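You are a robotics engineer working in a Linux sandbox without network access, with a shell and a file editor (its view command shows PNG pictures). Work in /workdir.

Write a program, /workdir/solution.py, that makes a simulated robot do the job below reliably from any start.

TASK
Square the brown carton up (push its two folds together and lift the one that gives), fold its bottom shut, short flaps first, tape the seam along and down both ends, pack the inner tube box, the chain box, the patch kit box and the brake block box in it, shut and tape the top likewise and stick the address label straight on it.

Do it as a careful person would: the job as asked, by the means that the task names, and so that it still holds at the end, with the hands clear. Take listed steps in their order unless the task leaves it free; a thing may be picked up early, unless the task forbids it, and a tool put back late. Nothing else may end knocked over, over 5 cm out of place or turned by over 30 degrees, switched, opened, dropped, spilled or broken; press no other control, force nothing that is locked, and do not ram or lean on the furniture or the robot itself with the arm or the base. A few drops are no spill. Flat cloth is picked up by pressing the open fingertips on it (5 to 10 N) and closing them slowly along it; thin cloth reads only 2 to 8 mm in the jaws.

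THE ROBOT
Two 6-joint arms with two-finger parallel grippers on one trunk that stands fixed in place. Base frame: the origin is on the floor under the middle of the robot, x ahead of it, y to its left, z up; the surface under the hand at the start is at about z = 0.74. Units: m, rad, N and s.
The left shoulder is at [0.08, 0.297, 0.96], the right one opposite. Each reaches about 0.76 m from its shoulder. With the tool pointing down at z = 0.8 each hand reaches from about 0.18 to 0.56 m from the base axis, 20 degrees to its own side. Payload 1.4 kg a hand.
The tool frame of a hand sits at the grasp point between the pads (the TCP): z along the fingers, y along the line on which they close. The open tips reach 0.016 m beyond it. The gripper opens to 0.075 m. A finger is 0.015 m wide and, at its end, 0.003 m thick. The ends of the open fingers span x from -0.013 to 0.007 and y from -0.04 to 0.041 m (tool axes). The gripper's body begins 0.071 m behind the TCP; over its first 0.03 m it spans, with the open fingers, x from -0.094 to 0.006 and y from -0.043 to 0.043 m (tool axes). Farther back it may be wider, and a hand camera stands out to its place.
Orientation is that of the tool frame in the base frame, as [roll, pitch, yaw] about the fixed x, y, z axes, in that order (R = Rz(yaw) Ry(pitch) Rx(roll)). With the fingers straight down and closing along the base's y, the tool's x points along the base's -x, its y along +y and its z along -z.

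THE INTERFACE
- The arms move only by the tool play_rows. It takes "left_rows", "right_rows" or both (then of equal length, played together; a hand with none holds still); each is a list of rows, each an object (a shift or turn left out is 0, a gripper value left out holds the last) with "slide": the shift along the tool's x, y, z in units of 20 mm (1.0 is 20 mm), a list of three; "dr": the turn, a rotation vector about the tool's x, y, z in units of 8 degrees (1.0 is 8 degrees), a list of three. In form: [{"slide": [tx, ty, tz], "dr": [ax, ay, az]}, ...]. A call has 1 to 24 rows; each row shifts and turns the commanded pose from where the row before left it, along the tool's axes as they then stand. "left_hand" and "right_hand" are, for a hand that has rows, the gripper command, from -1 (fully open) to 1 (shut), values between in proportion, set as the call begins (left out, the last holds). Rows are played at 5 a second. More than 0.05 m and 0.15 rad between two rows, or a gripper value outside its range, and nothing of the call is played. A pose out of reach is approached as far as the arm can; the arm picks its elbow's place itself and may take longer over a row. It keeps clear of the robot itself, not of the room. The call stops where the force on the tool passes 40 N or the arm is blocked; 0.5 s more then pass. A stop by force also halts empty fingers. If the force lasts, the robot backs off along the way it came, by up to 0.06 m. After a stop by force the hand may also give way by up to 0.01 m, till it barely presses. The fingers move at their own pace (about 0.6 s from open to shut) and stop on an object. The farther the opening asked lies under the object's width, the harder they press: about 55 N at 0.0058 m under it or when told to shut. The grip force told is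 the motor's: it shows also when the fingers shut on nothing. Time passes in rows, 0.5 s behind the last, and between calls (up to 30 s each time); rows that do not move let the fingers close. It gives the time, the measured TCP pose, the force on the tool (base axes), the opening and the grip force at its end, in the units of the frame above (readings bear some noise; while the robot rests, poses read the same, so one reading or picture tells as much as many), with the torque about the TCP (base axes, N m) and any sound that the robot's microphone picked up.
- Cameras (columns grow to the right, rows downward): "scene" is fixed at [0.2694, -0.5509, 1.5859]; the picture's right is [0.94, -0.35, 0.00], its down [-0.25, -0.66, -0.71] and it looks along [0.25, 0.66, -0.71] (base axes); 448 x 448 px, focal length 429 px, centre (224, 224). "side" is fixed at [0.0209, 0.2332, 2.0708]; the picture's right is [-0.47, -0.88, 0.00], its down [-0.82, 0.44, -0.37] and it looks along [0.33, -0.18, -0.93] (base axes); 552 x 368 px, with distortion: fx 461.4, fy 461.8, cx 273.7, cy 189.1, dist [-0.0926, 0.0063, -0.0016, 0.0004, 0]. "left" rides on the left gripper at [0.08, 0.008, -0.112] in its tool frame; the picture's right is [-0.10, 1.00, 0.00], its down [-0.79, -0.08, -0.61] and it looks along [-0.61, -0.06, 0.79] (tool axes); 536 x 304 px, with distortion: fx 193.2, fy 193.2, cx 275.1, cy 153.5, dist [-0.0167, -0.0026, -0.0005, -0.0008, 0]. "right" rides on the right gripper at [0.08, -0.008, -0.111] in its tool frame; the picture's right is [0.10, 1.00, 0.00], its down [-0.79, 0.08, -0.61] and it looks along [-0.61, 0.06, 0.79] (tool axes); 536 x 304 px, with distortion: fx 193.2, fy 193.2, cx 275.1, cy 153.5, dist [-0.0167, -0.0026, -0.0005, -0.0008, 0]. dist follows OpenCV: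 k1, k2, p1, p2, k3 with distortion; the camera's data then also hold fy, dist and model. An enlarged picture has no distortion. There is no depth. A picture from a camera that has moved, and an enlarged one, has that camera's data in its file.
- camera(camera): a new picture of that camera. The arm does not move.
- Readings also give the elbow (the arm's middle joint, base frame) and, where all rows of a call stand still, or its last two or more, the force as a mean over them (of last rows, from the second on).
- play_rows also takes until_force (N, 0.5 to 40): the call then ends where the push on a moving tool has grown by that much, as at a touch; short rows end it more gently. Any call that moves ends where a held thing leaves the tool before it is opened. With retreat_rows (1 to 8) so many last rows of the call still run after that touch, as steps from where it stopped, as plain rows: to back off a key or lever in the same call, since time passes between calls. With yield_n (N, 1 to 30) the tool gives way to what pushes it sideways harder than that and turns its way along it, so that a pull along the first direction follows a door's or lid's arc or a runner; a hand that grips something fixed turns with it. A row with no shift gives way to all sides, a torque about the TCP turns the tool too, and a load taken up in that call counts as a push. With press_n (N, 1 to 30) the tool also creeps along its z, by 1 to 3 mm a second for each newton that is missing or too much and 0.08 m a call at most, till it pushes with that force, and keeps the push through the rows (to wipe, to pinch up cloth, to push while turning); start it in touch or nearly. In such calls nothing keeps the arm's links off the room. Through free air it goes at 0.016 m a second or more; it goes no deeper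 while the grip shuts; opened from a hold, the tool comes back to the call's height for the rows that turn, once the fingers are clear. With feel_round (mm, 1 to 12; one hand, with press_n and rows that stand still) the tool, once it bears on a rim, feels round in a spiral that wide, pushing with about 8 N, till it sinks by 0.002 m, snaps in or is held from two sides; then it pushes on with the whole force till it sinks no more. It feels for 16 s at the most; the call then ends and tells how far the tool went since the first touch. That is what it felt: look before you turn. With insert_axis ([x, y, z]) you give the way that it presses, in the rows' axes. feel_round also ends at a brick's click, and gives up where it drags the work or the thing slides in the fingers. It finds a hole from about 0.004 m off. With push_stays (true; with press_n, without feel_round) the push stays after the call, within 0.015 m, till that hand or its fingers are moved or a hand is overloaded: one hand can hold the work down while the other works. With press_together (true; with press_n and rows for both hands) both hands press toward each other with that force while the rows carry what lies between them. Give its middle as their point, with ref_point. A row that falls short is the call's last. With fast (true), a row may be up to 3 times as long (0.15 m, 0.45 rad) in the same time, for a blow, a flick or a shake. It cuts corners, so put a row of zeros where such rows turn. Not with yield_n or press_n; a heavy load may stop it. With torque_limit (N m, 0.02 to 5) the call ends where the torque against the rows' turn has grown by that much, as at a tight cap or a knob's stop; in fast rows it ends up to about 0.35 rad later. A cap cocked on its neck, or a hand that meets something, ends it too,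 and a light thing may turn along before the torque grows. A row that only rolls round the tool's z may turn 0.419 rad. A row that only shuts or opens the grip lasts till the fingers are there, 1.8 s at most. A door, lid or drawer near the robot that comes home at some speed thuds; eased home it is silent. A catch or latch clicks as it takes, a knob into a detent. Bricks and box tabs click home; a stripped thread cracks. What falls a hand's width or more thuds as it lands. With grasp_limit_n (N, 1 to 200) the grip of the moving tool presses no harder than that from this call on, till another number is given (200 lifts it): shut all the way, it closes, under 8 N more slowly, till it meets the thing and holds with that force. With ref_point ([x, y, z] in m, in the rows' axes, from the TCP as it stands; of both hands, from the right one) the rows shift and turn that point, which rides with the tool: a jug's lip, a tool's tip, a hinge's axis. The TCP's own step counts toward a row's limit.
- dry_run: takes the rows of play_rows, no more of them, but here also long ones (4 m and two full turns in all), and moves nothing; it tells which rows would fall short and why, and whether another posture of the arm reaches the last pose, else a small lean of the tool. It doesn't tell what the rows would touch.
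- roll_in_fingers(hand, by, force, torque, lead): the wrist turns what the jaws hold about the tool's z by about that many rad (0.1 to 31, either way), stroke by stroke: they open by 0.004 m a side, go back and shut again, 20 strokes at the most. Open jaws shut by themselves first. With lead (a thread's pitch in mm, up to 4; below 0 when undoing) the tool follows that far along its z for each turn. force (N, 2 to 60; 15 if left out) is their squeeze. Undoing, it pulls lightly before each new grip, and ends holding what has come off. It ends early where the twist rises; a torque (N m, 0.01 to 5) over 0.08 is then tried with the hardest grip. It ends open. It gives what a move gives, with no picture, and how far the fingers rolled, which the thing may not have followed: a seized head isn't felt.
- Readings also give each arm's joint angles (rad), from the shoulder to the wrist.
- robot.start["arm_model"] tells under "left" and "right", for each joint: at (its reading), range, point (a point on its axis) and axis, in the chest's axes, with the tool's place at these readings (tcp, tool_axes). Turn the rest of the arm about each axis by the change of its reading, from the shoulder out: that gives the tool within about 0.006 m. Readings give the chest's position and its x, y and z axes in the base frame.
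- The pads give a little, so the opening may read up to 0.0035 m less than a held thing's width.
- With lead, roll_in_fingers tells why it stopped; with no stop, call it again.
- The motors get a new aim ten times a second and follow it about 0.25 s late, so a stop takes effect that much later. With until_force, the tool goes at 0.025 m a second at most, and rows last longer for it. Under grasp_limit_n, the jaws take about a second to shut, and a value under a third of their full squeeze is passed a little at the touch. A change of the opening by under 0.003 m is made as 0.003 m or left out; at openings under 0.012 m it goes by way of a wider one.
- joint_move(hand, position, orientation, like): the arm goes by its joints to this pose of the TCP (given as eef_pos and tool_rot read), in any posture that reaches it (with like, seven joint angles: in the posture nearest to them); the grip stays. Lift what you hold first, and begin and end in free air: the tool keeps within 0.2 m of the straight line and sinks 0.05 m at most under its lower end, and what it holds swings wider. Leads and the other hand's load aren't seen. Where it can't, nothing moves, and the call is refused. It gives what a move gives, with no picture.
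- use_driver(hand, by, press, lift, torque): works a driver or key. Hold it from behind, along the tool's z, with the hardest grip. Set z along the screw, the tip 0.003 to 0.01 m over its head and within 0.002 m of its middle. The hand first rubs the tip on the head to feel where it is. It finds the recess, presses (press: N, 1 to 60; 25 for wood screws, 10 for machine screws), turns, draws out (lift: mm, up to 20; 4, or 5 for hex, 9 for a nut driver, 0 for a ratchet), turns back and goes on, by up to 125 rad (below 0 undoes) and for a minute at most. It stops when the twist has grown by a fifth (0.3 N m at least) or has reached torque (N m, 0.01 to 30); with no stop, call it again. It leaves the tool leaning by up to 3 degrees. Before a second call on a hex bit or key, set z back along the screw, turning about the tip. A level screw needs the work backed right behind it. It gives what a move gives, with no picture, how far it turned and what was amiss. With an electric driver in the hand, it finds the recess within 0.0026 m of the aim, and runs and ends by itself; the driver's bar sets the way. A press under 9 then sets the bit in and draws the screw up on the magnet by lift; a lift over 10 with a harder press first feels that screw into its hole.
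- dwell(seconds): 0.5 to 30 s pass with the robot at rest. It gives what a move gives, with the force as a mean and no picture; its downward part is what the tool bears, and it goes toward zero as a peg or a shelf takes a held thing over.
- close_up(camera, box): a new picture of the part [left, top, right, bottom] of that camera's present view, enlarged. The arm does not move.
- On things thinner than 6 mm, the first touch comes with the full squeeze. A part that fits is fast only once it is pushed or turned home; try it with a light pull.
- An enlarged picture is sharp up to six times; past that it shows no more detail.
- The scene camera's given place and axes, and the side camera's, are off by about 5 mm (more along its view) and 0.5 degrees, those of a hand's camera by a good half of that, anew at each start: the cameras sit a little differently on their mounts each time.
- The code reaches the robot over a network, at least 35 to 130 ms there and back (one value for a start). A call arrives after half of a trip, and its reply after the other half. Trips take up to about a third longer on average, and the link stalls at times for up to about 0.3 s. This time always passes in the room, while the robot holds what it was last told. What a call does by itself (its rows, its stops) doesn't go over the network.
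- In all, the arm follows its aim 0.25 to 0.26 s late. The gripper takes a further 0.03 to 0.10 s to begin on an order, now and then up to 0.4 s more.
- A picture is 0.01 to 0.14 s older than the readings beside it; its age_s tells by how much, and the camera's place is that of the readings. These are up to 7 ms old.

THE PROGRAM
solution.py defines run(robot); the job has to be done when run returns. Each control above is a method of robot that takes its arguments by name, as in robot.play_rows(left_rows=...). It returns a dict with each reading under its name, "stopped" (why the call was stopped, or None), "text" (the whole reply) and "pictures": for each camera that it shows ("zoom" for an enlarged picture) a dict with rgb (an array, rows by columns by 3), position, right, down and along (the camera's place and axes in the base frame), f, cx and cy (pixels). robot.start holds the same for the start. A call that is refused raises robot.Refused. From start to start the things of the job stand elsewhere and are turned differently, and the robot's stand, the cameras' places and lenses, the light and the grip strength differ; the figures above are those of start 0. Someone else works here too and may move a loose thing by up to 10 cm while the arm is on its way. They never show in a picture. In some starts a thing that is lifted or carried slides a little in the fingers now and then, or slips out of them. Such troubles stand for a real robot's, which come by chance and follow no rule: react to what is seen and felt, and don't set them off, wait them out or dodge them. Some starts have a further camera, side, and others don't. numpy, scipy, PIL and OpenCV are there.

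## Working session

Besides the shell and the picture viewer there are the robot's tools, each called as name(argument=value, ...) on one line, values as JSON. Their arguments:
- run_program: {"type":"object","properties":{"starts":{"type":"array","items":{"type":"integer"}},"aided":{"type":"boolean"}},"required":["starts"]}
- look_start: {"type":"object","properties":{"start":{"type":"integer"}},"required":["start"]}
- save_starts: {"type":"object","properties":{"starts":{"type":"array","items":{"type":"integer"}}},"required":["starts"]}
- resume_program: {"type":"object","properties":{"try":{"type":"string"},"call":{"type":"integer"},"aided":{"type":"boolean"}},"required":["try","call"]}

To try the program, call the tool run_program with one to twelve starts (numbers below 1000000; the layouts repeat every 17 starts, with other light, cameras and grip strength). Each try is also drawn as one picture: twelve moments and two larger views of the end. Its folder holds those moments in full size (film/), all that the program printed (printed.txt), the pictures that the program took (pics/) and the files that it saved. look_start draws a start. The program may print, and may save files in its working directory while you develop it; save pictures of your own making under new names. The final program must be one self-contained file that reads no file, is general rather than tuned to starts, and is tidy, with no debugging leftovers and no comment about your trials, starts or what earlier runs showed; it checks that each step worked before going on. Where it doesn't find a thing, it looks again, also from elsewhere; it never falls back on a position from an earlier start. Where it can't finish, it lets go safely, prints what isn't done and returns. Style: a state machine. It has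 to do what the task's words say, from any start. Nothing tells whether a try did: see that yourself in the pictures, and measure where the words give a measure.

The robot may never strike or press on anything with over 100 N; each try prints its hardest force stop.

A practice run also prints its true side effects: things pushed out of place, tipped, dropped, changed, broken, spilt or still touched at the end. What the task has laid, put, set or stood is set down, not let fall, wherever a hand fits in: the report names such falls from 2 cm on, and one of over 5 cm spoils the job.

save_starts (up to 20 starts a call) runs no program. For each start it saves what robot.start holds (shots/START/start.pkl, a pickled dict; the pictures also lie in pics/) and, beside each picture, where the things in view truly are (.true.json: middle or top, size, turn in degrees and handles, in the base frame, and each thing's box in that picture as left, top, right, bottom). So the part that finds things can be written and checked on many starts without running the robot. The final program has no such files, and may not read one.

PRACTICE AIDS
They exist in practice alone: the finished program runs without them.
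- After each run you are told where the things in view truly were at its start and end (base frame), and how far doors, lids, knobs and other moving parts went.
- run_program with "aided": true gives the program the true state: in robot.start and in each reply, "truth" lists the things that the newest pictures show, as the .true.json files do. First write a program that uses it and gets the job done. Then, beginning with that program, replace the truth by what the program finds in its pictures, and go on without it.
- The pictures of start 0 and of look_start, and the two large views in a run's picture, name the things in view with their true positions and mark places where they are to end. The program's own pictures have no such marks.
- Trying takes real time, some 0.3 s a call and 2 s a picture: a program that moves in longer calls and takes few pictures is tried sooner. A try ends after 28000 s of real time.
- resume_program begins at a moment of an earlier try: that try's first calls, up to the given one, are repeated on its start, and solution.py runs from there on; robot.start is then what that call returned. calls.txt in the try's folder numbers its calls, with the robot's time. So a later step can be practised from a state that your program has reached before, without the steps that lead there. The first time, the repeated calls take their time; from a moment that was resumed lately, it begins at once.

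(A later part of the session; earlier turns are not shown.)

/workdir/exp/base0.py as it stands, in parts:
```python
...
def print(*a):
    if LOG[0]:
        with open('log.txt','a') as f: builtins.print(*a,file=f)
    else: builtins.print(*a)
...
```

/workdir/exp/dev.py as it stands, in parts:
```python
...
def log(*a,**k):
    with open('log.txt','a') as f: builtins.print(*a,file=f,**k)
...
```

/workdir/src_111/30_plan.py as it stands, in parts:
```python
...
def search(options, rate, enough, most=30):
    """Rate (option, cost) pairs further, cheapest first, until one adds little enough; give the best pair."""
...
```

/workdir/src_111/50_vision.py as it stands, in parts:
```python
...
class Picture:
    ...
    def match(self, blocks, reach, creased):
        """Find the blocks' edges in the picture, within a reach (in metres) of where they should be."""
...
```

```bash
cd /workdir; python3 - <<'EOF'
import glob,re,numpy as np
R=[]
for f in sorted(glob.glob('runs/10[47]*/log.txt')+glob.glob('runs/11*/log.txt')):
    for l in open(f):
        m=re.match(r'#(\d+) (\w+) carton .*off \d+ (\w+) ([\d.]+)/([\d.]+) \d+s (.*)',l)
        if m and not('108' in f[9:] and int(m[1])>340):
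            e=re.search(r'<<<<(\d+)',l); R.append((float(m[5])/max(float(m[4]),.01),f[5:17],m[1],m[2],m[3],m[4],m[5],int(e[1]) if e else 0,m[6][:50]))
print(len(R),np.percentile([r[0] for r in R if r[7]<15],(50,90,99)))
for r in sorted(R,reverse=True):
    if r[0]>.045 or r[7]>22: print('%.2f'%r[0],*r[1:])
print([r[1:6] for r in R if float(r[5])<.6])
EOF
cat exp/ev.py
```

```text
798 [0.01925926 0.05620787 0.1148703 ]
0.59 110_start108 304 check_tape slr 1.22 0.72 98 +13 +60 +47 yaw-13.8 th+0  <<<<98
0.56 111_start113 365 pinch slr 1.02 0.57 0 -4 +2 -1 yaw-0.6 th+0 B0+3 
0.47 111_start113 645 pack slr 0.74 0.35 235 -30 -156 +0 yaw+50.8 th+1 T2-6 T3+10 <<<<235
0.24 111_start113 203 fold_short_flaps slr 4.24 1.01 95 -9 -55 -1 yaw-4.3 th+2 B0+22 B1+13 B2+95 B3+3 <<<<
0.20 107_start104 160 carry slr 6.72 1.35 66 +44 -2 +22 yaw+3.0 th+33 T0-5 B2+6 T3-3 B3-4 <<<<6
0.18 107_start106 1117 check_tape lslr 12.82 2.25 142 +36 +84 +0 yaw-34.2 th-0 T1+48 T3+37 <<<<142
0.17 111_start113 685 take_stock lslr 4.89 0.82 72 -26 +11 +0 yaw+29.3 th+1 T1+3 T2-7 T3-6 <<<<72
0.16 107_start104 168 carry slr 7.83 1.27 53 +45 +2 +19 yaw-1.4 th+27 T0-5 B0-4 B2+5 T3-4 <<<<5
0.16 111_start113 356 fold_long_flaps slr 2.21 0.35 10 -8 +3 -1 yaw-0.6 th-0 B0+3 B3+4 <<<<10
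0.15 107_start106 1540 take_stock lslr 11.84 1.83 107 +19 +65 +0 yaw-25.9 th-0 T1+37 T3+39 <<<<107
0.15 110_start108 335 carry slr 2.54 0.38 125 -55 -21 +47 yaw-32.9 th+0 T1+3 T3-7 <<<<125
0.14 111_start112 565 pack sl 2.39 0.34 0 +0 -2 +0 yaw+1.0 th+1 T3+4 
0.14 111_start111 1042 press_label slr 2.81 0.38 0 +0 +0 +0 yaw-0.1 th+0  
0.13 111_start111 1037 press_label slr 2.78 0.36 0 +0 +1 +0 yaw-0.1 th+0  
0.13 107_start104 176 carry slr 7.89 1.02 59 +54 +8 +12 yaw+2.3 th+11 T0-4 B0-5 T3-5 <<<<59
0.12 111_start111 855 pinch slr 1.49 0.18 0 +1 +2 +0 yaw+0.2 th-1 T0-6 
0.12 107_start106 1367 check_tape lslr 11.74 1.38 85 +19 +53 +0 yaw+19.6 th-0 T1+37 T3+46 <<<<85
0.12 111_start113 1183 hold_seam sl 1.89 0.22 12 -8 +5 +0 yaw-1.8 th+0  <<<<12
0.12 111_start112 587 pack sl 2.76 0.32 0 +0 -2 +0 yaw+1.0 th+1 T3+4 
0.11 107_start104 184 carry slr 7.33 0.83 73 +65 +11 +9 yaw+4.8 th+6 T0-3 B0-6 T2+5 <<<<73
0.11 107_start106 1182 check_tape lslr 12.13 1.35 96 +25 +60 +0 yaw-20.9 th+0 T1+40 T3+38 <<<<96
0.11 104_start106 786 pack sl 2.38 0.26 0 -1 -2 +0 yaw+0.3 th+1 T3+3 
0.11 107_start104 274 carry slr 5.09 0.55 27 -18 -11 +14 yaw-1.2 th-1 B0-12 T1+4 B1+7 T2+4 B2+3
0.11 111_start113 1353 press_label slr 1.79 0.19 0 -6 +3 +0 yaw-0.4 th+0  
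0.10 107_start106 566 pack sl 2.41 0.25 0 -3 -2 +0 yaw+0.3 th+1  
0.10 111_start112 914 press_label slr 3.05 0.31 0 -1 -0 +0 yaw+0.2 th+0  
0.10 107_start106 1648 check_tape lslr 13.51 1.35 86 +12 +45 +0 yaw-26.3 th+1 T3-10 <<<<86
0.10 104_start106 837 pack sl 2.12 0.21 0 -1 -2 +0 yaw+0.7 th+1 T3+4 
0.10 107_start106 647 pack sr 2.25 0.22 0 -2 -2 +0 yaw+0.1 th+1 T1+3 T3+4 
0.09 111_start112 919 press_label slr 3.07 0.29 0 -1 +0 +0 yaw+0.3 th-0  
0.09 104_start106 898 pack sr 2.23 0.21 0 -1 -1 +0 yaw+0.4 th+2 T3+4 
0.09 107_start106 1326 take_stock lslr 12.93 1.19 82 +26 +34 +0 yaw-26.3 th-2 T1+39 T3+37 <<<<82
0.09 111_start115 505 pack sl 2.31 0.21 0 -2 -1 +0 yaw+0.1 th+0  
0.09 111_start112 642 pack slr 3.24 0.29 0 -1 +0 +0 yaw-0.1 th+0 T0-3 
0.09 111_start111 1050 press_label slr 2.86 0.25 0 +1 +1 +0 yaw-0.1 th+0  
0.09 111_start112 665 pack sr 2.81 0.24 0 -1 -1 +0 yaw-0.4 th+0 T1+3 T3+3 
0.09 104_start105 653 pack sl 2.46 0.21 0 +1 +0 +0 yaw+0.0 th+1 T2-3 
0.09 111_start113 1361 press_label slr 1.76 0.15 0 -6 +2 +0 yaw-0.5 th-0  
0.08 107_start104 1083 press_label slr 2.72 0.23 0 +2 +1 +0 yaw-0.0 th+0  
0.08 104_start106 766 pack slr 2.96 0.24 0 +1 -1 +0 yaw+0.4 th+1 T3+4 
0.08 111_start113 1370 press_label slr 0.88 0.07 0 -5 +1 +0 yaw+0.6 th+0  
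0.08 111_start112 909 press_label slr 3.05 0.24 0 -1 +0 +0 yaw+0.5 th+0  
0.08 110_start109 526 pack sl 2.70 0.21 0 -6 +1 +0 yaw+0.1 th+2 T0-3 
0.08 111_start113 1202 tape sl 1.97 0.15 12 -8 +5 +0 yaw-1.7 th-0  <<<<12
0.08 107_start106 1949 press_label slr 2.89 0.22 0 -3 -2 +0 yaw+0.0 th-0  
0.08 107_start107 888 press_label slr 3.30 0.25 0 -2 +1 +0 yaw+0.7 th+0  
0.07 110_start109 861 press_label slr 2.94 0.22 0 -5 +0 +0 yaw-0.1 th+0  
0.07 104_start105 642 pack sl 2.14 0.16 0 +1 +0 +0 yaw-0.3 th+1 T2-3 
0.07 107_start104 753 pack sl 2.82 0.21 0 -1 -1 +0 yaw-0.1 th+0  
0.07 110_start109 869 press_label slr 2.96 0.22 0 -5 +1 +0 yaw+0.0 th-0  
0.07 111_start115 586 pack slr 2.97 0.22 0 -2 -0 +0 yaw+0.0 th+0  
0.07 111_start113 537 pack slr 1.08 0.08 0 -7 -4 +0 yaw+0.1 th-0  
0.07 107_start106 589 pack sl 2.70 0.20 0 -2 -2 +0 yaw+0.9 th+1 T3+3 
0.07 107_start104 1091 press_label slr 2.88 0.21 0 +2 +0 +0 yaw+0.0 th-0  
0.07 111_start112 463 pack sl 2.75 0.20 0 +0 -1 +0 yaw+0.9 th+1 T3+4 
0.07 104_start106 849 pack sl 2.48 0.18 0 -1 -2 +0 yaw+1.0 th+2 T3+5 
0.07 104_start105 714 take_stock lslr 15.71 1.13 0 +2 +1 +0 yaw-0.2 th+0 T2-3 
0.07 110_start110 200 fold_long_flaps slr 4.47 0.32 0 -4 -0 -2 yaw+0.4 th-0 B0+4 B1-3 B3+7 
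0.07 107_start106 668 pack sr 2.38 0.17 0 -2 -1 +0 yaw+0.0 th+1 T3+4 
0.07 111_start112 543 pack sr 2.66 0.19 0 -1 -0 +0 yaw-0.4 th+0 T1+3 
0.07 111_start115 852 press_label slr 2.88 0.20 0 -2 +0 +0 yaw+0.3 th+0  
0.07 104_start106 821 take_stock lslr 16.29 1.12 0 -0 -0 +0 yaw+1.1 th+1 T3+5 
0.07 107_start104 1099 press_label slr 2.96 0.20 0 +2 +1 +0 yaw+0.1 th-1  
0.07 111_start115 530 pack sl 2.68 0.18 0 -2 -1 +0 yaw+0.5 th+1  
0.07 107_start104 663 take_stock lslr 16.30 1.07 0 -0 +0 +0 yaw+0.2 th-0  
0.07 104_start106 910 pack sr 2.44 0.16 0 -1 -1 +0 yaw+0.1 th+1 T3+4 
0.07 110_start109 551 pack sl 3.06 0.20 0 -5 +2 +0 yaw+0.2 th+2  
0.06 107_start106 546 pack slr 3.25 0.21 0 -1 -1 +0 yaw+0.2 th+1  
0.06 107_start106 686 fold_short_flaps slr 5.35 0.34 0 -1 -2 +0 yaw+1.3 th+1 T3+5 
0.06 111_start111 729 pack sl 2.99 0.19 0 +1 -1 +0 yaw+0.2 th-0 T0-4 T3-3 
0.06 107_start104 774 pack sl 3.15 0.20 0 -1 -1 +0 yaw+0.1 th+0  
0.06 107_start106 1933 press_label slr 2.86 0.18 0 -2 -1 +0 yaw+0.1 th+0  
0.06 104_start106 929 fold_short_flaps slr 5.45 0.34 0 +1 -2 +0 yaw+1.3 th+1 T3+6 
0.06 107_start106 853 check_tape lslr 12.53 0.78 38 -3 -1 +0 yaw+0.7 th+1 T3-38 <<<<38
0.06 111_start113 753 pack slr 1.61 0.10 8 -8 +0 +0 yaw-0.5 th+0  <<<<8
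0.06 111_start115 485 pack slr 3.06 0.19 0 -2 +0 +0 yaw+0.3 th-0  
0.06 111_start114 906 press_label slr 3.24 0.20 0 -3 +3 +0 yaw+0.6 th+1  
0.06 107_start104 571 pack sl 3.45 0.21 0 +0 -1 +0 yaw+0.7 th-1  
0.06 111_start112 442 pack sl 2.14 0.13 0 -1 -1 +0 yaw+0.1 th+1 T3+3 
0.06 107_start107 882 press_label slr 3.30 0.20 0 -3 +2 +0 yaw+0.8 th+0  
0.06 104_start105 542 pack sl 2.64 0.16 0 +2 +0 +0 yaw-0.0 th+0 T2-3 
0.06 104_start105 769 pack slr 3.31 0.20 0 +2 +1 +0 yaw+0.2 th+0 T2-4 
0.06 110_start109 876 press_label slr 2.18 0.13 0 -5 +2 +0 yaw+0.1 th+1  
0.06 111_start111 747 pack sl 3.36 0.20 0 +1 +1 +0 yaw+0.3 th-0 T3-3 
0.06 107_start106 1941 press_label slr 2.89 0.17 0 -3 -1 +0 yaw+0.2 th+0  
0.06 107_start106 1604 carry slr 4.60 0.27 38 -3 -3 +0 yaw+0.7 th-1 T1+38 <<<<38
0.06 111_start115 606 pack slr 3.26 0.19 0 -2 -0 +0 yaw+0.3 th+0  
0.06 107_start106 1582 check_tape lslr 13.32 0.77 49 +8 +23 +0 yaw-12.5 th-1 T1+37 T3+49 <<<<49
0.06 111_start112 685 fold_short_flaps slr 5.49 0.31 0 -1 +1 +0 yaw+0.7 th+0 T0+3 T3+5 
0.06 111_start114 894 press_label slr 3.19 0.18 0 -3 +4 +0 yaw+0.9 th+1  
0.06 111_start114 900 press_label slr 3.20 0.18 0 -3 +4 +0 yaw+0.8 th+1  
0.06 104_start106 753 pack slr 2.67 0.15 0 -1 -1 +0 yaw+0.4 th+1 T3+3 
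0.06 110_start109 396 pack slr 3.07 0.17 0 -5 +0 +0 yaw+0.1 th+1  
0.05 111_start115 860 press_label slr 2.94 0.16 0 -3 +0 +0 yaw+0.4 th+0  
0.05 104_start105 598 pack slr 3.15 0.17 0 +2 +1 +0 yaw+0.1 th+0 T2-4 
0.05 111_start113 236 take_stock lslr 11.74 0.63 49 -15 +9 -1 yaw-5.6 th+0 B0+12 T1-4 T2-5 B2+49 <<<<4
0.05 111_start111 594 pack slr 2.81 0.15 0 +1 +1 +0 yaw+0.3 th-0  
0.05 104_start105 861 tape sl 2.63 0.14 0 +1 +3 +0 yaw-0.3 th+1  
0.05 111_start112 520 pack slr 3.20 0.17 0 -1 +0 +0 yaw-0.2 th+0 T1+3 
0.05 104_start105 757 pack slr 3.03 0.16 0 +1 +2 +0 yaw+0.4 th+1 T2-4 
0.05 110_start109 617 pack slr 3.80 0.20 0 -5 +1 +0 yaw+0.1 th+2  
0.05 104_start106 695 pack sl 3.07 0.16 0 -0 -2 +0 yaw+1.1 th+1 T3+5 
0.05 107_start106 524 pack sr 2.34 0.12 0 -2 -2 +0 yaw+0.2 th+1 T1+3 T3+3 
0.05 107_start106 1437 check_tape lslr 12.97 0.66 38 +15 +3 +0 yaw-9.9 th-0 T1+37 T3+38 <<<<38
0.05 104_start105 406 hold_seam slr 4.38 0.22 10 +1 +3 -1 yaw+0.2 th-1 T0-10 T3+4 <<<<10
0.05 107_start107 895 press_label slr 2.41 0.12 0 -3 +1 +0 yaw+0.7 th+0  
0.05 107_start106 1742 fold_long_flaps slr 3.43 0.17 0 -3 -2 +0 yaw+0.1 th-0 T2-3 
0.05 111_start112 708 fold_long_flaps slr 4.45 0.22 10 -3 +1 +0 yaw+0.4 th+0 T0+5 T1+10 <<<<10
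0.05 107_start104 854 pack slr 3.86 0.19 0 +1 +3 +0 yaw+0.1 th-1 T2-3 
0.05 110_start109 636 pack slr 4.10 0.20 0 -5 +2 +0 yaw+0.0 th+2  
0.05 107_start106 1139 carry slr 4.93 0.24 0 -3 -2 +0 yaw+0.9 th-0  
0.05 107_start104 267 carry slr 7.68 0.37 15 -0 -8 +11 yaw+0.6 th-4 T1+5 B1+5 T2+4 B3-9 <<<<15
0.05 110_start109 504 pack slr 3.95 0.19 0 -5 +2 +0 yaw+0.1 th+2  
0.05 104_start105 425 tape sl 2.94 0.14 10 +1 +3 -1 yaw+0.2 th-1 T0-10 T1-3 T3+4 <<<<10
0.05 111_start111 621 pack slr 4.20 0.20 0 +1 +0 +0 yaw+0.3 th-0 T3-3 
0.05 110_start109 422 pack slr 4.20 0.20 0 -5 +1 +0 yaw+0.2 th+1  
0.05 111_start111 846 fold_long_flaps slr 2.74 0.13 0 +0 +2 +0 yaw-0.2 th-0 T1+4 
0.05 110_start109 685 pinch slr 2.36 0.11 0 -4 +2 +0 yaw-0.0 th-0  
0.05 104_start105 530 pack sl 1.94 0.09 0 +1 +1 +0 yaw+0.5 th+1 T2-3 
0.05 111_start113 958 tape sl 2.18 0.10 8 -6 +4 +0 yaw+0.2 th+2  <<<<8
0.05 110_start110 207 pinch slr 3.06 0.14 0 -3 +0 -2 yaw+0.4 th-0 B0+3 
0.05 111_start114 667 pack slr 4.17 0.19 0 -3 +4 +0 yaw+0.3 th+0 T2-4 
0.05 107_start106 953 carry slr 5.27 0.24 0 -1 -3 +0 yaw+0.6 th+1  
0.05 111_start113 969 tape_far_end sl 0.22 0.01 18 -13 +9 +0 yaw-1.2 th+2  <<<<18
0.04 111_start113 266 fold_short_flaps slr 4.27 0.18 29 -14 -13 -16 yaw+3.2 th-4 B0+11 B1+9 T2-3 B2-6 B3+6
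0.04 107_start106 1393 carry slr 5.00 0.21 38 -3 -2 +0 yaw+0.9 th+0 T1+38 <<<<38
0.04 111_start113 714 carry slr 6.43 0.25 53 -10 -5 +0 yaw+27.4 th+2 T2-7 T3+10 <<<<53
0.04 104_start106 389 take_stock lslr 15.45 0.60 24 -4 -2 -1 yaw-0.3 th-0 B1-24 B2+10 <<<<24
0.04 107_start106 1692 fold_long_flaps slr 4.15 0.16 24 -3 -1 +0 yaw+0.7 th+1 T1+13 T3+24 <<<<24
0.04 107_start106 1133 carry slr 4.95 0.18 38 -0 -3 +0 yaw+0.4 th-1 T3+38 <<<<38
0.03 107_start106 1597 carry slr 4.70 0.14 49 +0 +0 +0 yaw+0.0 th-2 T1+37 T3+49 <<<<49
0.03 107_start106 1493 tape_far_end sl 3.21 0.09 44 -3 -1 +0 yaw+0.1 th+0 T1+44 <<<<44
0.03 107_start106 1450 hold_seam sl 3.21 0.09 37 -3 +0 +0 yaw-0.2 th+1 T1+37 <<<<37
0.03 107_start106 1470 tape sl 3.22 0.09 37 -3 +0 +0 yaw-0.4 th+1 T1+37 <<<<37
0.03 107_start106 1608 check_tape sl 2.15 0.06 49 -4 -2 +0 yaw+0.4 th+1 T1+38 T3+49 <<<<49
0.03 107_start106 938 take_stock lslr 14.84 0.40 38 -2 -1 +0 yaw+0.1 th+0 T3-38 <<<<38
0.02 107_start106 1397 check_tape sl 2.08 0.05 46 -3 -1 +0 yaw+0.5 th+1 T1+38 T3+46 <<<<46
0.02 107_start106 1589 carry slr 5.92 0.14 49 -1 -1 +0 yaw+0.3 th-2 T1+37 T3+49 <<<<49
0.02 107_start106 1386 carry slr 5.47 0.12 38 +1 -2 +0 yaw+0.8 th-1 T1+38 <<<<38
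0.02 107_start106 1142 check_tape s 1.83 0.04 38 -3 -0 +0 yaw+0.3 th+1 T1+38 T3+38 <<<<38
0.02 107_start106 1194 hold_seam sl 2.56 0.05 40 -2 -2 +0 yaw-0.1 th-0 T1+40 T3+37 <<<<40
0.02 107_start106 1215 tape sl 2.61 0.05 40 -1 -3 +0 yaw-0.1 th-1 T1+40 T3+37 <<<<40
0.02 107_start106 1378 carry slr 6.22 0.11 46 +2 +0 +0 yaw+2.6 th-1 T1+38 T3+46 <<<<46
0.02 107_start106 1076 check_tape s 1.82 0.03 37 -3 -1 +0 yaw+0.5 th+1 T1+37 T3+37 <<<<37
0.02 107_start106 782 tape_far_end sl 2.45 0.04 37 -3 -1 +0 yaw+0.4 th+1 T1+37 <<<<37
0.02 107_start106 1278 tape sl 2.57 0.04 40 -2 -3 +0 yaw-0.2 th-1 T1+40 T3+38 <<<<40
0.01 107_start106 813 check_tape sl 2.04 0.03 38 -3 -1 +0 yaw+0.6 th+1 T1+38 T3+37 <<<<38
0.01 107_start106 1483 tape_far_end s 1.46 0.02 50 -4 -1 +0 yaw-0.1 th+1 T1+50 <<<<50
0.01 107_start106 1126 carry slr 6.66 0.09 37 -1 -3 +0 yaw+0.3 th-0 T3+37 <<<<37
0.01 107_start106 1046 tape_far_end sl 2.25 0.03 37 -3 -1 +0 yaw+0.3 th+1 T1+37 <<<<37
0.01 111_start113 213 fold_short_flaps slr 4.12 0.05 93 +35 +5 -1 yaw+32.9 th+3 B0+57 B1+16 B2+93 B3+4 <<<
0.01 107_start106 1327 check_tape s 1.85 0.02 39 -2 -1 +0 yaw+0.2 th-0 T1+39 T3+37 <<<<39
0.01 107_start106 1542 check_tape sl 2.18 0.02 39 -3 -1 +0 yaw+0.5 th+0 T1+37 T3+39 <<<<39
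[('111_start113', '969', 'tape_far_end', 'sl', '0.22'), ('111_start113', '1014', 'check_tape', 'sl', '0.40'), ('111_start113', '1089', 'tape_far_end', 'sl', '0.26'), ('111_start113', '1148', 'check_tape', 'sl', '0.41'), ('111_start113', '1214', 'tape_far_end', 'sl', '0.26'), ('111_start113', '1258', 'check_tape', 'sl', '0.43'), ('111_start113', '1310', 'take_label', 'sl', '0.34')]
"re-run recorded sightings: ev.py run [name] [from-to]"
exec(open('/workdir/exp/replay.py').read())
lo,hi=map(int,(sys.argv[3] if len(sys.argv)>3 else '0-9999').split('-'))
for rec in records(sys.argv[1]):
    if rec['kind']!='sight' or rec['who']=='take_in' or len(sys.argv)>2 and sys.argv[2] not in rec['name'] or not lo<=rec['n']<=hi: continue
    r,E,P=scene_of(rec); s=E.sight(r['name'],r['guesses'],P,*r['args']); t=true_thing(r['truth'],r['name'],r['guesses'][0]); txt,size=errors(r['name'],s.thing,t) if t else ('',0)
    if size>float(os.environ.get('MIN',-1)) or not s.trusted(): print(r['n'],r['who'],r['name'],'%.2f/%.2f'%s[1:],txt,'<<<' if size>8 else '')
```

```bash
cd /workdir; ls; wc -l src/*.py; cat tools/job.sh; cat tools/f.sh
```

```text
__pycache__
exp
pics
runs
shots
solution.py
src
src_094
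src_104
src_107
src_110
src_111
start0
tools
view
    84 src/00_head.py
   169 src/10_arm.py
   224 src/20_things.py
   181 src/30_plan.py
   520 src/35_holds.py
   181 src/40_motion.py
   206 src/50_vision.py
   335 src/55_eyes.py
   763 src/60_steps.py
  2663 total
#!/bin/bash
# tools/job.sh "python args of drive" [more files]
cd /workdir; A="$1"; shift; cat src/*.py exp/dev.py exp/why.py exp/aid.py exp/drive.py > solution.py; echo "def run(robot): drive(robot,$A)" >> solution.py; cat /dev/null "$@" >> solution.py; python3 -m py_compile solution.py
f () 
{ 
    awk -v a=$2 -v b=$3 '{ if (match($0,/#[0-9]+/)) n=substr($0,RSTART+1,RLENGTH-1)+0; if(n>=a&&n<=b) print }' runs/$1/log.txt | sed -E 's/ [TB][0-9]=(8[7-9]|90)\b//g' | grep -v "^PRINT" | cut -c1-${4:-150}
}
```

```bash
cd /workdir; cat src/55_eyes.py
```

```text
# ---------------------------------------------------------------- finding things

def alone(block):
    return [block]


def gun_reds(gun):
    """The gun's handle, and its hub as a twelve-sided disc."""
    hub = [Block(ROLL + 0.025 * UP, turn(UP, angle), vec(0.0345, 0.0092, 0.0002)) for angle in range(0, 180, 30)]
    return [moved(part, ORIGIN, gun) for part in hub + [Block(HANDLE, LEVEL, HANDLE_HALF - vec(0.002, 0.0005, 0.001))]]


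def box_look(**colours):
    return Look(alone, evidence(white=0, plaster=0, dark=0, **colours), printed=True)


LOOKS = {'carton': Look(Carton.blocks, evidence(card=1, tape=1, dark=0, white=0, red=0, orange=0, yellow=0, green=0, blue=0), True),
         'gun': Look(gun_reds, evidence(red=1, dark=0, white=0, tape=0, orange=0)),
         'sign': Look(alone, evidence(white=1, dark=0, plaster=0, card=0, tape=0)),
         'feeder': Look(alone, evidence(dark=1, white=0)),
         'label': Look(alone, evidence(white=1, plaster=0, dark=-0.5)),
         'table': Look(alone, evidence(**{**dict.fromkeys(PALETTE, 0), 'wood': 1, 'plaster': -1, 'white': -1})),
         'inner tube box': box_look(blue=1),
         'chain box': box_look(yellow=1, tape=0, card=-0.3),
         'patch kit box': box_look(green=1),
         'brake block box': box_look(orange=1, tape=0.8, red=0, card=0)}

# How freely a thing shifts (m) and turns (degrees) in a fit, and how far it is sought.
ON_TABLE = vec(0.02, 0.02, 0, 0, 0, 8)
GUN_IN_HAND, BOX_IN_HAND = vec(0.005, 0.002, 0.005, 1, 5, 2), vec(0.004, 0.002, 0.004, 0.5, 1, 0.5)
NEARBY, TUMBLED, ANYWHERE = vec(0.13, 0.13, 50), vec(0.13, 0.13, 180), vec(0.33, 0.65, 180)
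WORKSPACE = vec(0.42, -0.05, TABLE)
TAPE_GAIN = 0.12    # how much warmer in colour tape is than card, at least
# The spots on the end walls and the seam where tape is looked for, in the lid's frame, and which way each faces.
TAPE_SPOTS = np.array([(along, 0, 0.002) for along in np.linspace(-0.103, 0.103, 21)]
                      + [(side * 0.115, 0, -depth) for side in (-1, 1) for depth in (0.01, 0.02, 0.03, 0.04)])
TAPE_FACES = np.array([UP if z > 0 else np.sign(x) * AHEAD for x, _, z in TAPE_SPOTS])
HALVES = {'feeder': FEEDER_HALF, 'gun': GUN_HALF, **{name: slot.half for name, slot in SLOTS.items()}}


class Sighting(namedtuple('Sighting', 'thing support doubt')):
    """A pose of a thing, and how much of the pictures speaks for it and against it, in whole views of it."""

    def worth(self):
        return self.support - 2 * self.doubt

    def trusted(self):
        return self.support > 0.25 and self.doubt < 0.6 * self.support


def nudged(thing, x):
    """A thing shifted and turned by six numbers; for the carton, nine more bend its corner and its flaps."""
    centre, axes = thing.centre + x[:3], rotation(x[3:6] * DEG) @ thing.axes
    if isinstance(thing, Block):
        return thing._replace(centre=centre, axes=axes)
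    corner, *bends = np.r_[x[6:], np.zeros(9)]
    carton = thing.changed(centre, axes, thing.corner + corner)
    return (carton if carton.upper_end() else carton.resting()).changed(
        flaps={key: min(angle + bend, 90 if key[0] in LONG_SIDES else 130) for (key, angle), bend in zip(thing.flaps.items(), bends)})


def scan(look, guess, pictures, reach):
    """The pose, within a reach of the guess, that puts most of a thing on pixels of its colour."""
    random = np.random.default_rng(0)
    blocks = look.parts(guess)
    areas = vec(*[np.sort(block.half)[1:].prod() for block in blocks])
    points = np.array([blocks[i].centre - guess.centre + blocks[i].axes @ (blocks[i].half * np.sin(random.uniform(-1.3, 1.3, 3)))
                       for i in random.choice(len(blocks), 90, p=areas / areas.sum())])
    moves = random.uniform(-1, 1, (6000, 3)) * reach
    for strictness, step in ((0, 1), (0.5, 0.6), (1, 0.3), (2, 0.15), (2, 0)):
        places = guess.centre + moves[:, None] * vec(1, 1, 0) + points @ turn(UP, -moves[:, 2])
        seen = (picture.evidence_at(places) for picture in pictures)
        votes = sum(np.where(part > 0, part, strictness * part).sum(1) for part in seen)
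        moves = np.repeat(moves[np.argsort(-votes)[:30]], 40, 0)
        moves += random.normal(0, step, moves.shape) * np.minimum(reach, (0.012, 0.012, 15))
    return nudged(guess, vec(*moves[0, :2], 0, 0, 0, moves[0, 2]))


def appraise(look, thing, pictures, point):
    votes = sum(picture.agreement(look.parts(thing), point) for picture in pictures)
    return Sighting(thing, *votes / max(4 * np.sort(block.half)[1:].prod() for block in look.parts(thing)))


def locate(look, guesses, pictures, others, spread, reach):
    """The best sighting of a thing in some pictures: near one of the guesses, or else within reach of them."""
    def refined(guess):
        reaches = (0.022, 0.012, 0.007, 0.004) if look.creased else (0.012, 0.008, 0.005, 0.003)
        x = fit(lambda x: look.parts(nudged(guess, x)), spread, pictures, reaches, look.creased)
        return appraise(look, nudged(guess, x), pictures, guesses[0].centre)

    for picture in pictures:
        picture.attend(look, others)
    near = max(map(refined, guesses), key=Sighting.worth)
    if near.support > 0.5 and near.doubt < 0.02 * near.support:
        return near
    return max([near] + [refined(scan(look, guess, pictures, reach)) for guess in guesses], key=Sighting.worth)


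def flat_carton_in(pictures):
    flat = Carton(WORKSPACE, axes_from(AHEAD, LEFT), 2).resting()
    return locate(LOOKS['carton'], [flat], pictures, TRUNK, ON_TABLE, vec(0.25, 0.35, 60)).thing


def play_of(carton):
    """How far the carton's pose, corner and flaps are likely to be from what is expected."""
    if carton.corner < 45:
        return np.r_[ON_TABLE, 6, np.full(8, 0.5)]
    covered = {end: min(carton.flaps[side, end] for side in LONG_SIDES) > 80 for end in (TOP, BOTTOM)}
    return np.r_[ON_TABLE, 1 if max(carton.flaps.values()) > 80 else 6,
                 [0 if covered[end] and side in SHORT_SIDES or carton.wall(side).axes[2, 0] < -0.95
                  else 12 if end == carton.upper_end() else 4 for side, end in carton.flaps]]


def locate_carton(guesses, pictures, others, reach):
    look, spread = LOOKS['carton'], play_of(guesses[0])
    sighting = locate(look, guesses, pictures, others, spread, reach)
    if sighting.doubt > 0.1 * sighting.support and guesses[0].is_loose() and guesses[0].corner > 45:
        askew = [nudged(guesses[0], np.r_[np.zeros(6), change]) for change in (-30, 25)]
        sighting = max(sighting, locate(look, askew, pictures, others, spread, reach), key=Sighting.worth)
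    if sighting.thing.is_shut(58):
        # Tape and print pass for the edge of a raised flap, so only the outline can tell that a flap is up.
        shut = appraise(look, sighting.thing.bent(range(4), 90), pictures, guesses[0].centre)
        if shut.worth() > sighting.worth() - 0.02 * len(pictures) * guesses[0].is_shut():
            return shut
    return sighting


def slid(hold, x):
    return hold._replace(point=hold.point + hold.axes @ x[:3], axes=hold.axes @ rotation(x[3:] * DEG))


def pose_held(arm, hold, thing):
    return moved(ORIGIN._replace(half=thing.half), Block(*hold[:3]), Block(*arm.measured(hold.at)[:3]))


class Eyes:
    """Takes the pictures, and keeps the world up to date with them."""

    def __init__(self, hands, world):
        self.hands, self.world = hands, world
        data = hands.robot.start['pictures']
        self.cameras = {None: Camera('scene', data['scene']), **{arm: Camera(arm.name, data[arm.name], arm) for arm in hands.arms}}
        self.first = {arm: Picture(camera, data[camera.name], hands) for arm, camera in self.cameras.items()}
        self.learn_tints(self.first.values())
        self.surveyed = False

    def learn_tints(self, pictures):
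        for camera in self.cameras.values():
            camera.tint = tint_of(np.vstack([picture.colours[::4, ::4].reshape(-1, 3)
                                             for picture in pictures if picture.camera is camera]))
        for picture in pictures:
            picture.shares = None

    def shoot(self, arm=None):
        camera = self.cameras[arm]
        return Picture(camera, self.hands.robot.camera(camera=camera.name)['pictures'][camera.name], self.hands)

    def close_up(self, point, radius):
        """An enlarged picture by the scene camera of what lies round a point."""
        whole = self.first[None]
        pixel, depth = whole.project(point)
        half = min(radius * whole.focal[0] / depth, whole.size.min() / 2)
        pixel = np.clip(pixel, half, whole.size - half)
        reply = self.hands.robot.close_up(camera='scene', box=np.r_[pixel - half, pixel + half].astype(int).tolist())
        return Picture(self.cameras[None], reply['pictures']['zoom'], self.hands)

    def viewpoints(self, arm, point, blocks, count, direction=-UP):
        """Aims from which a hand's camera looks at a point, as unlike each other as can be."""
        lens = self.cameras[arm].mount
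        index, across, distance = grid(np.arange(len(ATTITUDES)), (-0.45, 0, 0.45), (0.25, 0.33))
        sight = unit(np.outer(across, AHEAD) + vec(0, -0.3, 1)) @ lens.axes.T
        aims = Aim(point, ATTITUDES[index], lens.centre + distance[:, None] * sight)
        aims = pick(aims, dot(aims.axes, sight[:, None]) @ unit(direction) > 0.72)
        blocks = [block._replace(margin=block.margin + 0.01) for block in blocks]
        q, cost = posture_costs(arm, Stage(aims, blocks, 0, self.hands.spheres_of_other(arm)))
        cost += np.maximum(0.27 - arm.chain(q).position[:, 0], 0) * 50
        q, chosen = q[cost < min(cost.min() + 0.5, TIGHT)], [arm.solve(arm.aim)]
        for _ in range(min(count, len(q))):
            chosen.append(q[np.argmax(np.min([norm((q - other) * LEVERS) for other in chosen], 0))])
        for i in range(1, len(chosen)):
            chosen[i:] = sorted(chosen[i:], key=lambda other: np.abs(other - chosen[i - 1]).max())
        return [arm.aim_of(q) for q in chosen[1:]]

    def calibrate(self, carton, pictures):
        """Find how the arms and cameras are off, from pictures of a carton that lay still; give its pose."""
        def model(x):
            for arm, part in zip(self.hands.arms, x[6:24].reshape(2, 9)):
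                taught = arm.joints(vec(0.35, 0.2 * arm.side, 0.85), DOWN)
                arm.offset, arm.shift = part[:6], part[6:] + arm.chain(taught).position - arm.chain(taught + part[:6]).position
            for camera, part in zip(self.cameras.values(), x[24:].reshape(3, 6)):
                camera.error = part
            for picture in pictures:
                picture.place()
            return nudged(carton, x[:6]).blocks()

        arm_spread = np.r_[vec(0.8, 0.6, 0.7, 3, 2, 3) * DEG, 0.004, 0.004, 0.004]
        scene_spread, hand_spread = np.r_[0.006, 0.006, 0.01, [0.5 * DEG] * 3], np.r_[0.003, 0.003, 0.006, [0.3 * DEG] * 3]
        spread = np.r_[ON_TABLE, arm_spread, arm_spread, scene_spread, hand_spread, hand_spread]
        x = fit(model, spread, pictures, (0.06, 0.045, 0.03, 0.02, 0.012, 0.007, 0.004, 0.003), False)
        model(x)
        for arm in self.hands.arms:
            arm.aim = arm.aim_of(arm.true_joints(arm.wanted - arm.trim))
        return nudged(carton, x[:6])

    def survey(self):
        """Look at the flat carton from many sides, to learn both where things are and how the arms are off."""
        pictures = list(self.first.values())
        for arm in self.hands.arms:
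            self.hands.travel(arm, arm.raised(), [block for block in UNSEEN if clearance(*arm.spheres(arm.read), [block]) > 0])
        self.take_in(pictures + self.look_round((2 * flat_carton_in(pictures).centre + WORKSPACE) / 3, UNSEEN, 8))

    def take_in(self, pictures):
        """Calibrate, and find everything; twice over, since things hide each other."""
        things = self.world.things
        self.learn_tints(pictures)
        things['carton'] = self.calibrate(flat_carton_in(pictures), pictures)
        self.find_table(pictures)
        sign = Block(vec(self.world.table_edge + 0.52, things['carton'].centre[1], TABLE + 0.131), turn(LEFT, 35), SIGN_HALF)
        things['sign'] = self.sight('sign', [sign], pictures, vec(0.07, 0.2, 20)).thing
        for name, half in HALVES.items():
            things[name] = self.sight(name, [Block(WORKSPACE + half[2] * UP, LEVEL, half)], pictures, ANYWHERE).thing
        for name in ('carton', *HALVES):
            self.seek(name, [things[name]], pictures)
        feeder = things['feeder'].centre
        label = self.seek('label', [Block(vec(*feeder[:2], LABEL_HEIGHT), LEVEL, LABEL_HALF)], pictures, vec(0.05, 0.05, 180))
        if (feeder - label.centre) @ label.axes[:, 0] < 0:
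            things['label'] = label._replace(axes=turn(UP, 180) @ label.axes)
        self.surveyed = True

    def find_table(self, pictures):
        """Find the table's front edge, and the walls and shelves at its ends, in a map of where wood shows."""
        xs, ys = np.arange(-0.1, 1.2, 0.005), np.arange(-1.1, 0.9, 0.005)
        points = np.stack(np.broadcast_arrays(xs[:, None], ys, TABLE), -1)
        for picture in pictures:
            picture.attend(LOOKS['table'], self.world.carton.blocks() + TRUNK)
        seen = np.array([picture.evidence_at(points) for picture in pictures])
        wood = seen.sum(0) / (np.abs(seen).sum(0) + 1)
        sums = cv2.matchTemplate(np.float32(wood), np.ones(np.rint(TABLE_SIZE / 0.005).astype(int), np.float32), cv2.TM_CCORR)
        front, right = np.unravel_index(sums.argmax(), sums.shape)
        self.world.table_edge = xs[front]
        self.world.walls = [Block(vec(0, ys[right] + beyond, 1), LEVEL, vec(1.5, 0.1, 1), margin)
                            for beyond, margin in ((-0.1, 0), (TABLE_SIZE[1] + 0.1, 0.04))]

    def look_round(self, point, blocks, count):
        """Pictures of what lies round a point, from several places by each hand that is free; it ends raised."""
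        hands, pictures = self.hands, []
        hands.travel(hands.right, hands.right.raised(), blocks)
        for arm in [arm for arm in hands.arms if not arm.aim.force.any()]:
            for i, aim in enumerate(self.viewpoints(arm, point, blocks, count)):
                hands.travel(arm, aim, blocks, rest=1)
                pictures += [self.shoot(arm)] + [self.close_up(point, 0.3) for _ in range(i % 4 == 0)]
            hands.travel(arm, arm.raised(), blocks)
        return pictures + [self.shoot()]

    def glance(self, point, radius):
        """Pictures of what lies round a point, by the cameras that have it in view from where they are."""
        pictures = [self.close_up(point, radius)]
        for arm in self.hands.arms:
            lens = moved(self.cameras[arm].mount, ORIGIN, Block(*arm.measured()[:3]))
            x, y, z = (point - lens.centre) @ lens.axes
            if max(abs(x) - 1.4 * z, abs(y) - 0.8 * z) < radius / 3:
                pictures.append(self.shoot(arm))
        return pictures

    def sight(self, name, guesses, pictures, reach=NEARBY):
        others = self.world.all_but(name, *['carton'] * (name == 'label'))
        if name == 'carton':
            return locate_carton(guesses, pictures, others, reach)
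        return locate(LOOKS[name], guesses, pictures, others, ON_TABLE, reach)

    def find(self, name, *expected):
        """Find a thing where it is expected or was last seen, or near there, without moving."""
        guesses = expected or [self.world.things[name]]
        sighting = self.sight(name, guesses, self.glance(guesses[0].centre, 0.28 if name in ('carton', 'gun') else 0.17))
        if not sighting.trusted():
            raise Trouble(f'the {name} is not to be seen')
        self.world.things[name] = sighting.thing
        return sighting.thing

    def find_held(self, arm, name, hold, thing):
        """A hold as the pictures show it: the thing may have shifted and turned between the pads."""
        def parts(guess):
            return LOOKS[name].parts(pose_held(arm, guess, thing))

        def refined(guess):
            found = slid(guess, fit(lambda x: parts(slid(guess, x)), spread, pictures, (0.012, 0.008, 0.005, 0.003), False))
            return Sighting(found, *sum(picture.agreement(parts(found), centre) for picture in pictures))

        spread, angles = (GUN_IN_HAND, (0, -26, -13, 13, 26)) if name == 'gun' else (BOX_IN_HAND, (0,))
        centre = pose_held(arm, hold, thing).centre
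        pictures = [self.shoot(arm)] if name == 'gun' else self.glance(centre, 2 * thing.half[0])
        for picture in pictures:
            picture.attend(LOOKS[name], self.world.all_but())
        near, *turned = (refined(slid(hold, vec(0, 0, 0, 0, angle, 0))) for angle in angles)
        return max([near._replace(support=1.05 * near.support)] + turned, key=Sighting.worth).thing

    def tape_gains(self, picture):
        """By how much the spots that are to be taped are warmer in colour than the card beside them."""
        lid = self.world.carton.lid()
        points = lid.centre + (TAPE_SPOTS[:, None] + np.outer((-0.05, -0.008, 0.008, 0.05), LEFT)) @ lid.axes.T
        facing = dot(unit(picture.pose.centre - points), (TAPE_FACES @ lid.axes.T)[:, None])
        picture.attend(LOOKS['carton'], self.world.clutter())
        pixels, depth = picture.project(points)
        warmth = picture.sample(picture.colours[..., 0], pixels) - picture.camera.tint[0]
        warmth = np.where(picture.shows(pixels, depth) & (facing > 0.25), np.maximum(warmth, -0.15), np.nan)
        return np.nan_to_num(warmth[:, 1:3].min(1) - np.fmax(warmth[:, 0], warmth[:, 3]))

    def tape_shows(self):
        """At which of its spots tape is to be seen; the hands look where need be, clear of flaps that may have risen."""
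        hands, carton = self.hands, self.world.carton
        blocks = self.world.everything() + sprung_back(carton).blocks()
        shows = self.tape_gains(self.close_up(carton.centre, 0.2)) > TAPE_GAIN
        for arm in hands.arms:
            out = arm.side * carton.along()
            for aim in self.viewpoints(arm, carton.lid().centre + LENGTH / 2 * out, blocks, 3, -out - 0.8 * UP):
                if not shows.all():
                    hands.travel(arm, aim, blocks, rest=1)
                    shows |= self.tape_gains(self.shoot(arm)) > TAPE_GAIN
            hands.travel(arm, arm.raised(), blocks)
        return shows

    def seek(self, name, guesses, pictures, reach=NEARBY):
        """Find a thing in these pictures; failing that, look from above where it was, then all over the table."""
        sighting = self.sight(name, guesses, pictures, reach)
        for point in (guesses[0].centre, WORKSPACE + 0.3 * LEFT, WORKSPACE - 0.3 * LEFT):
            if not sighting.trusted():
                pictures = self.look_round(point, self.world.everything(), 2)
                sighting = self.sight(name, [nudged(guess, np.r_[(point - guess.centre)[:2], np.zeros(4)]) for guess in guesses],
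                                      pictures, reach + vec(0.12, 0.12, 0))
        if not sighting.trusted():
            raise Trouble(f'the {name} is nowhere to be found')
        self.world.things[name] = sighting.thing
        return sighting.thing
```

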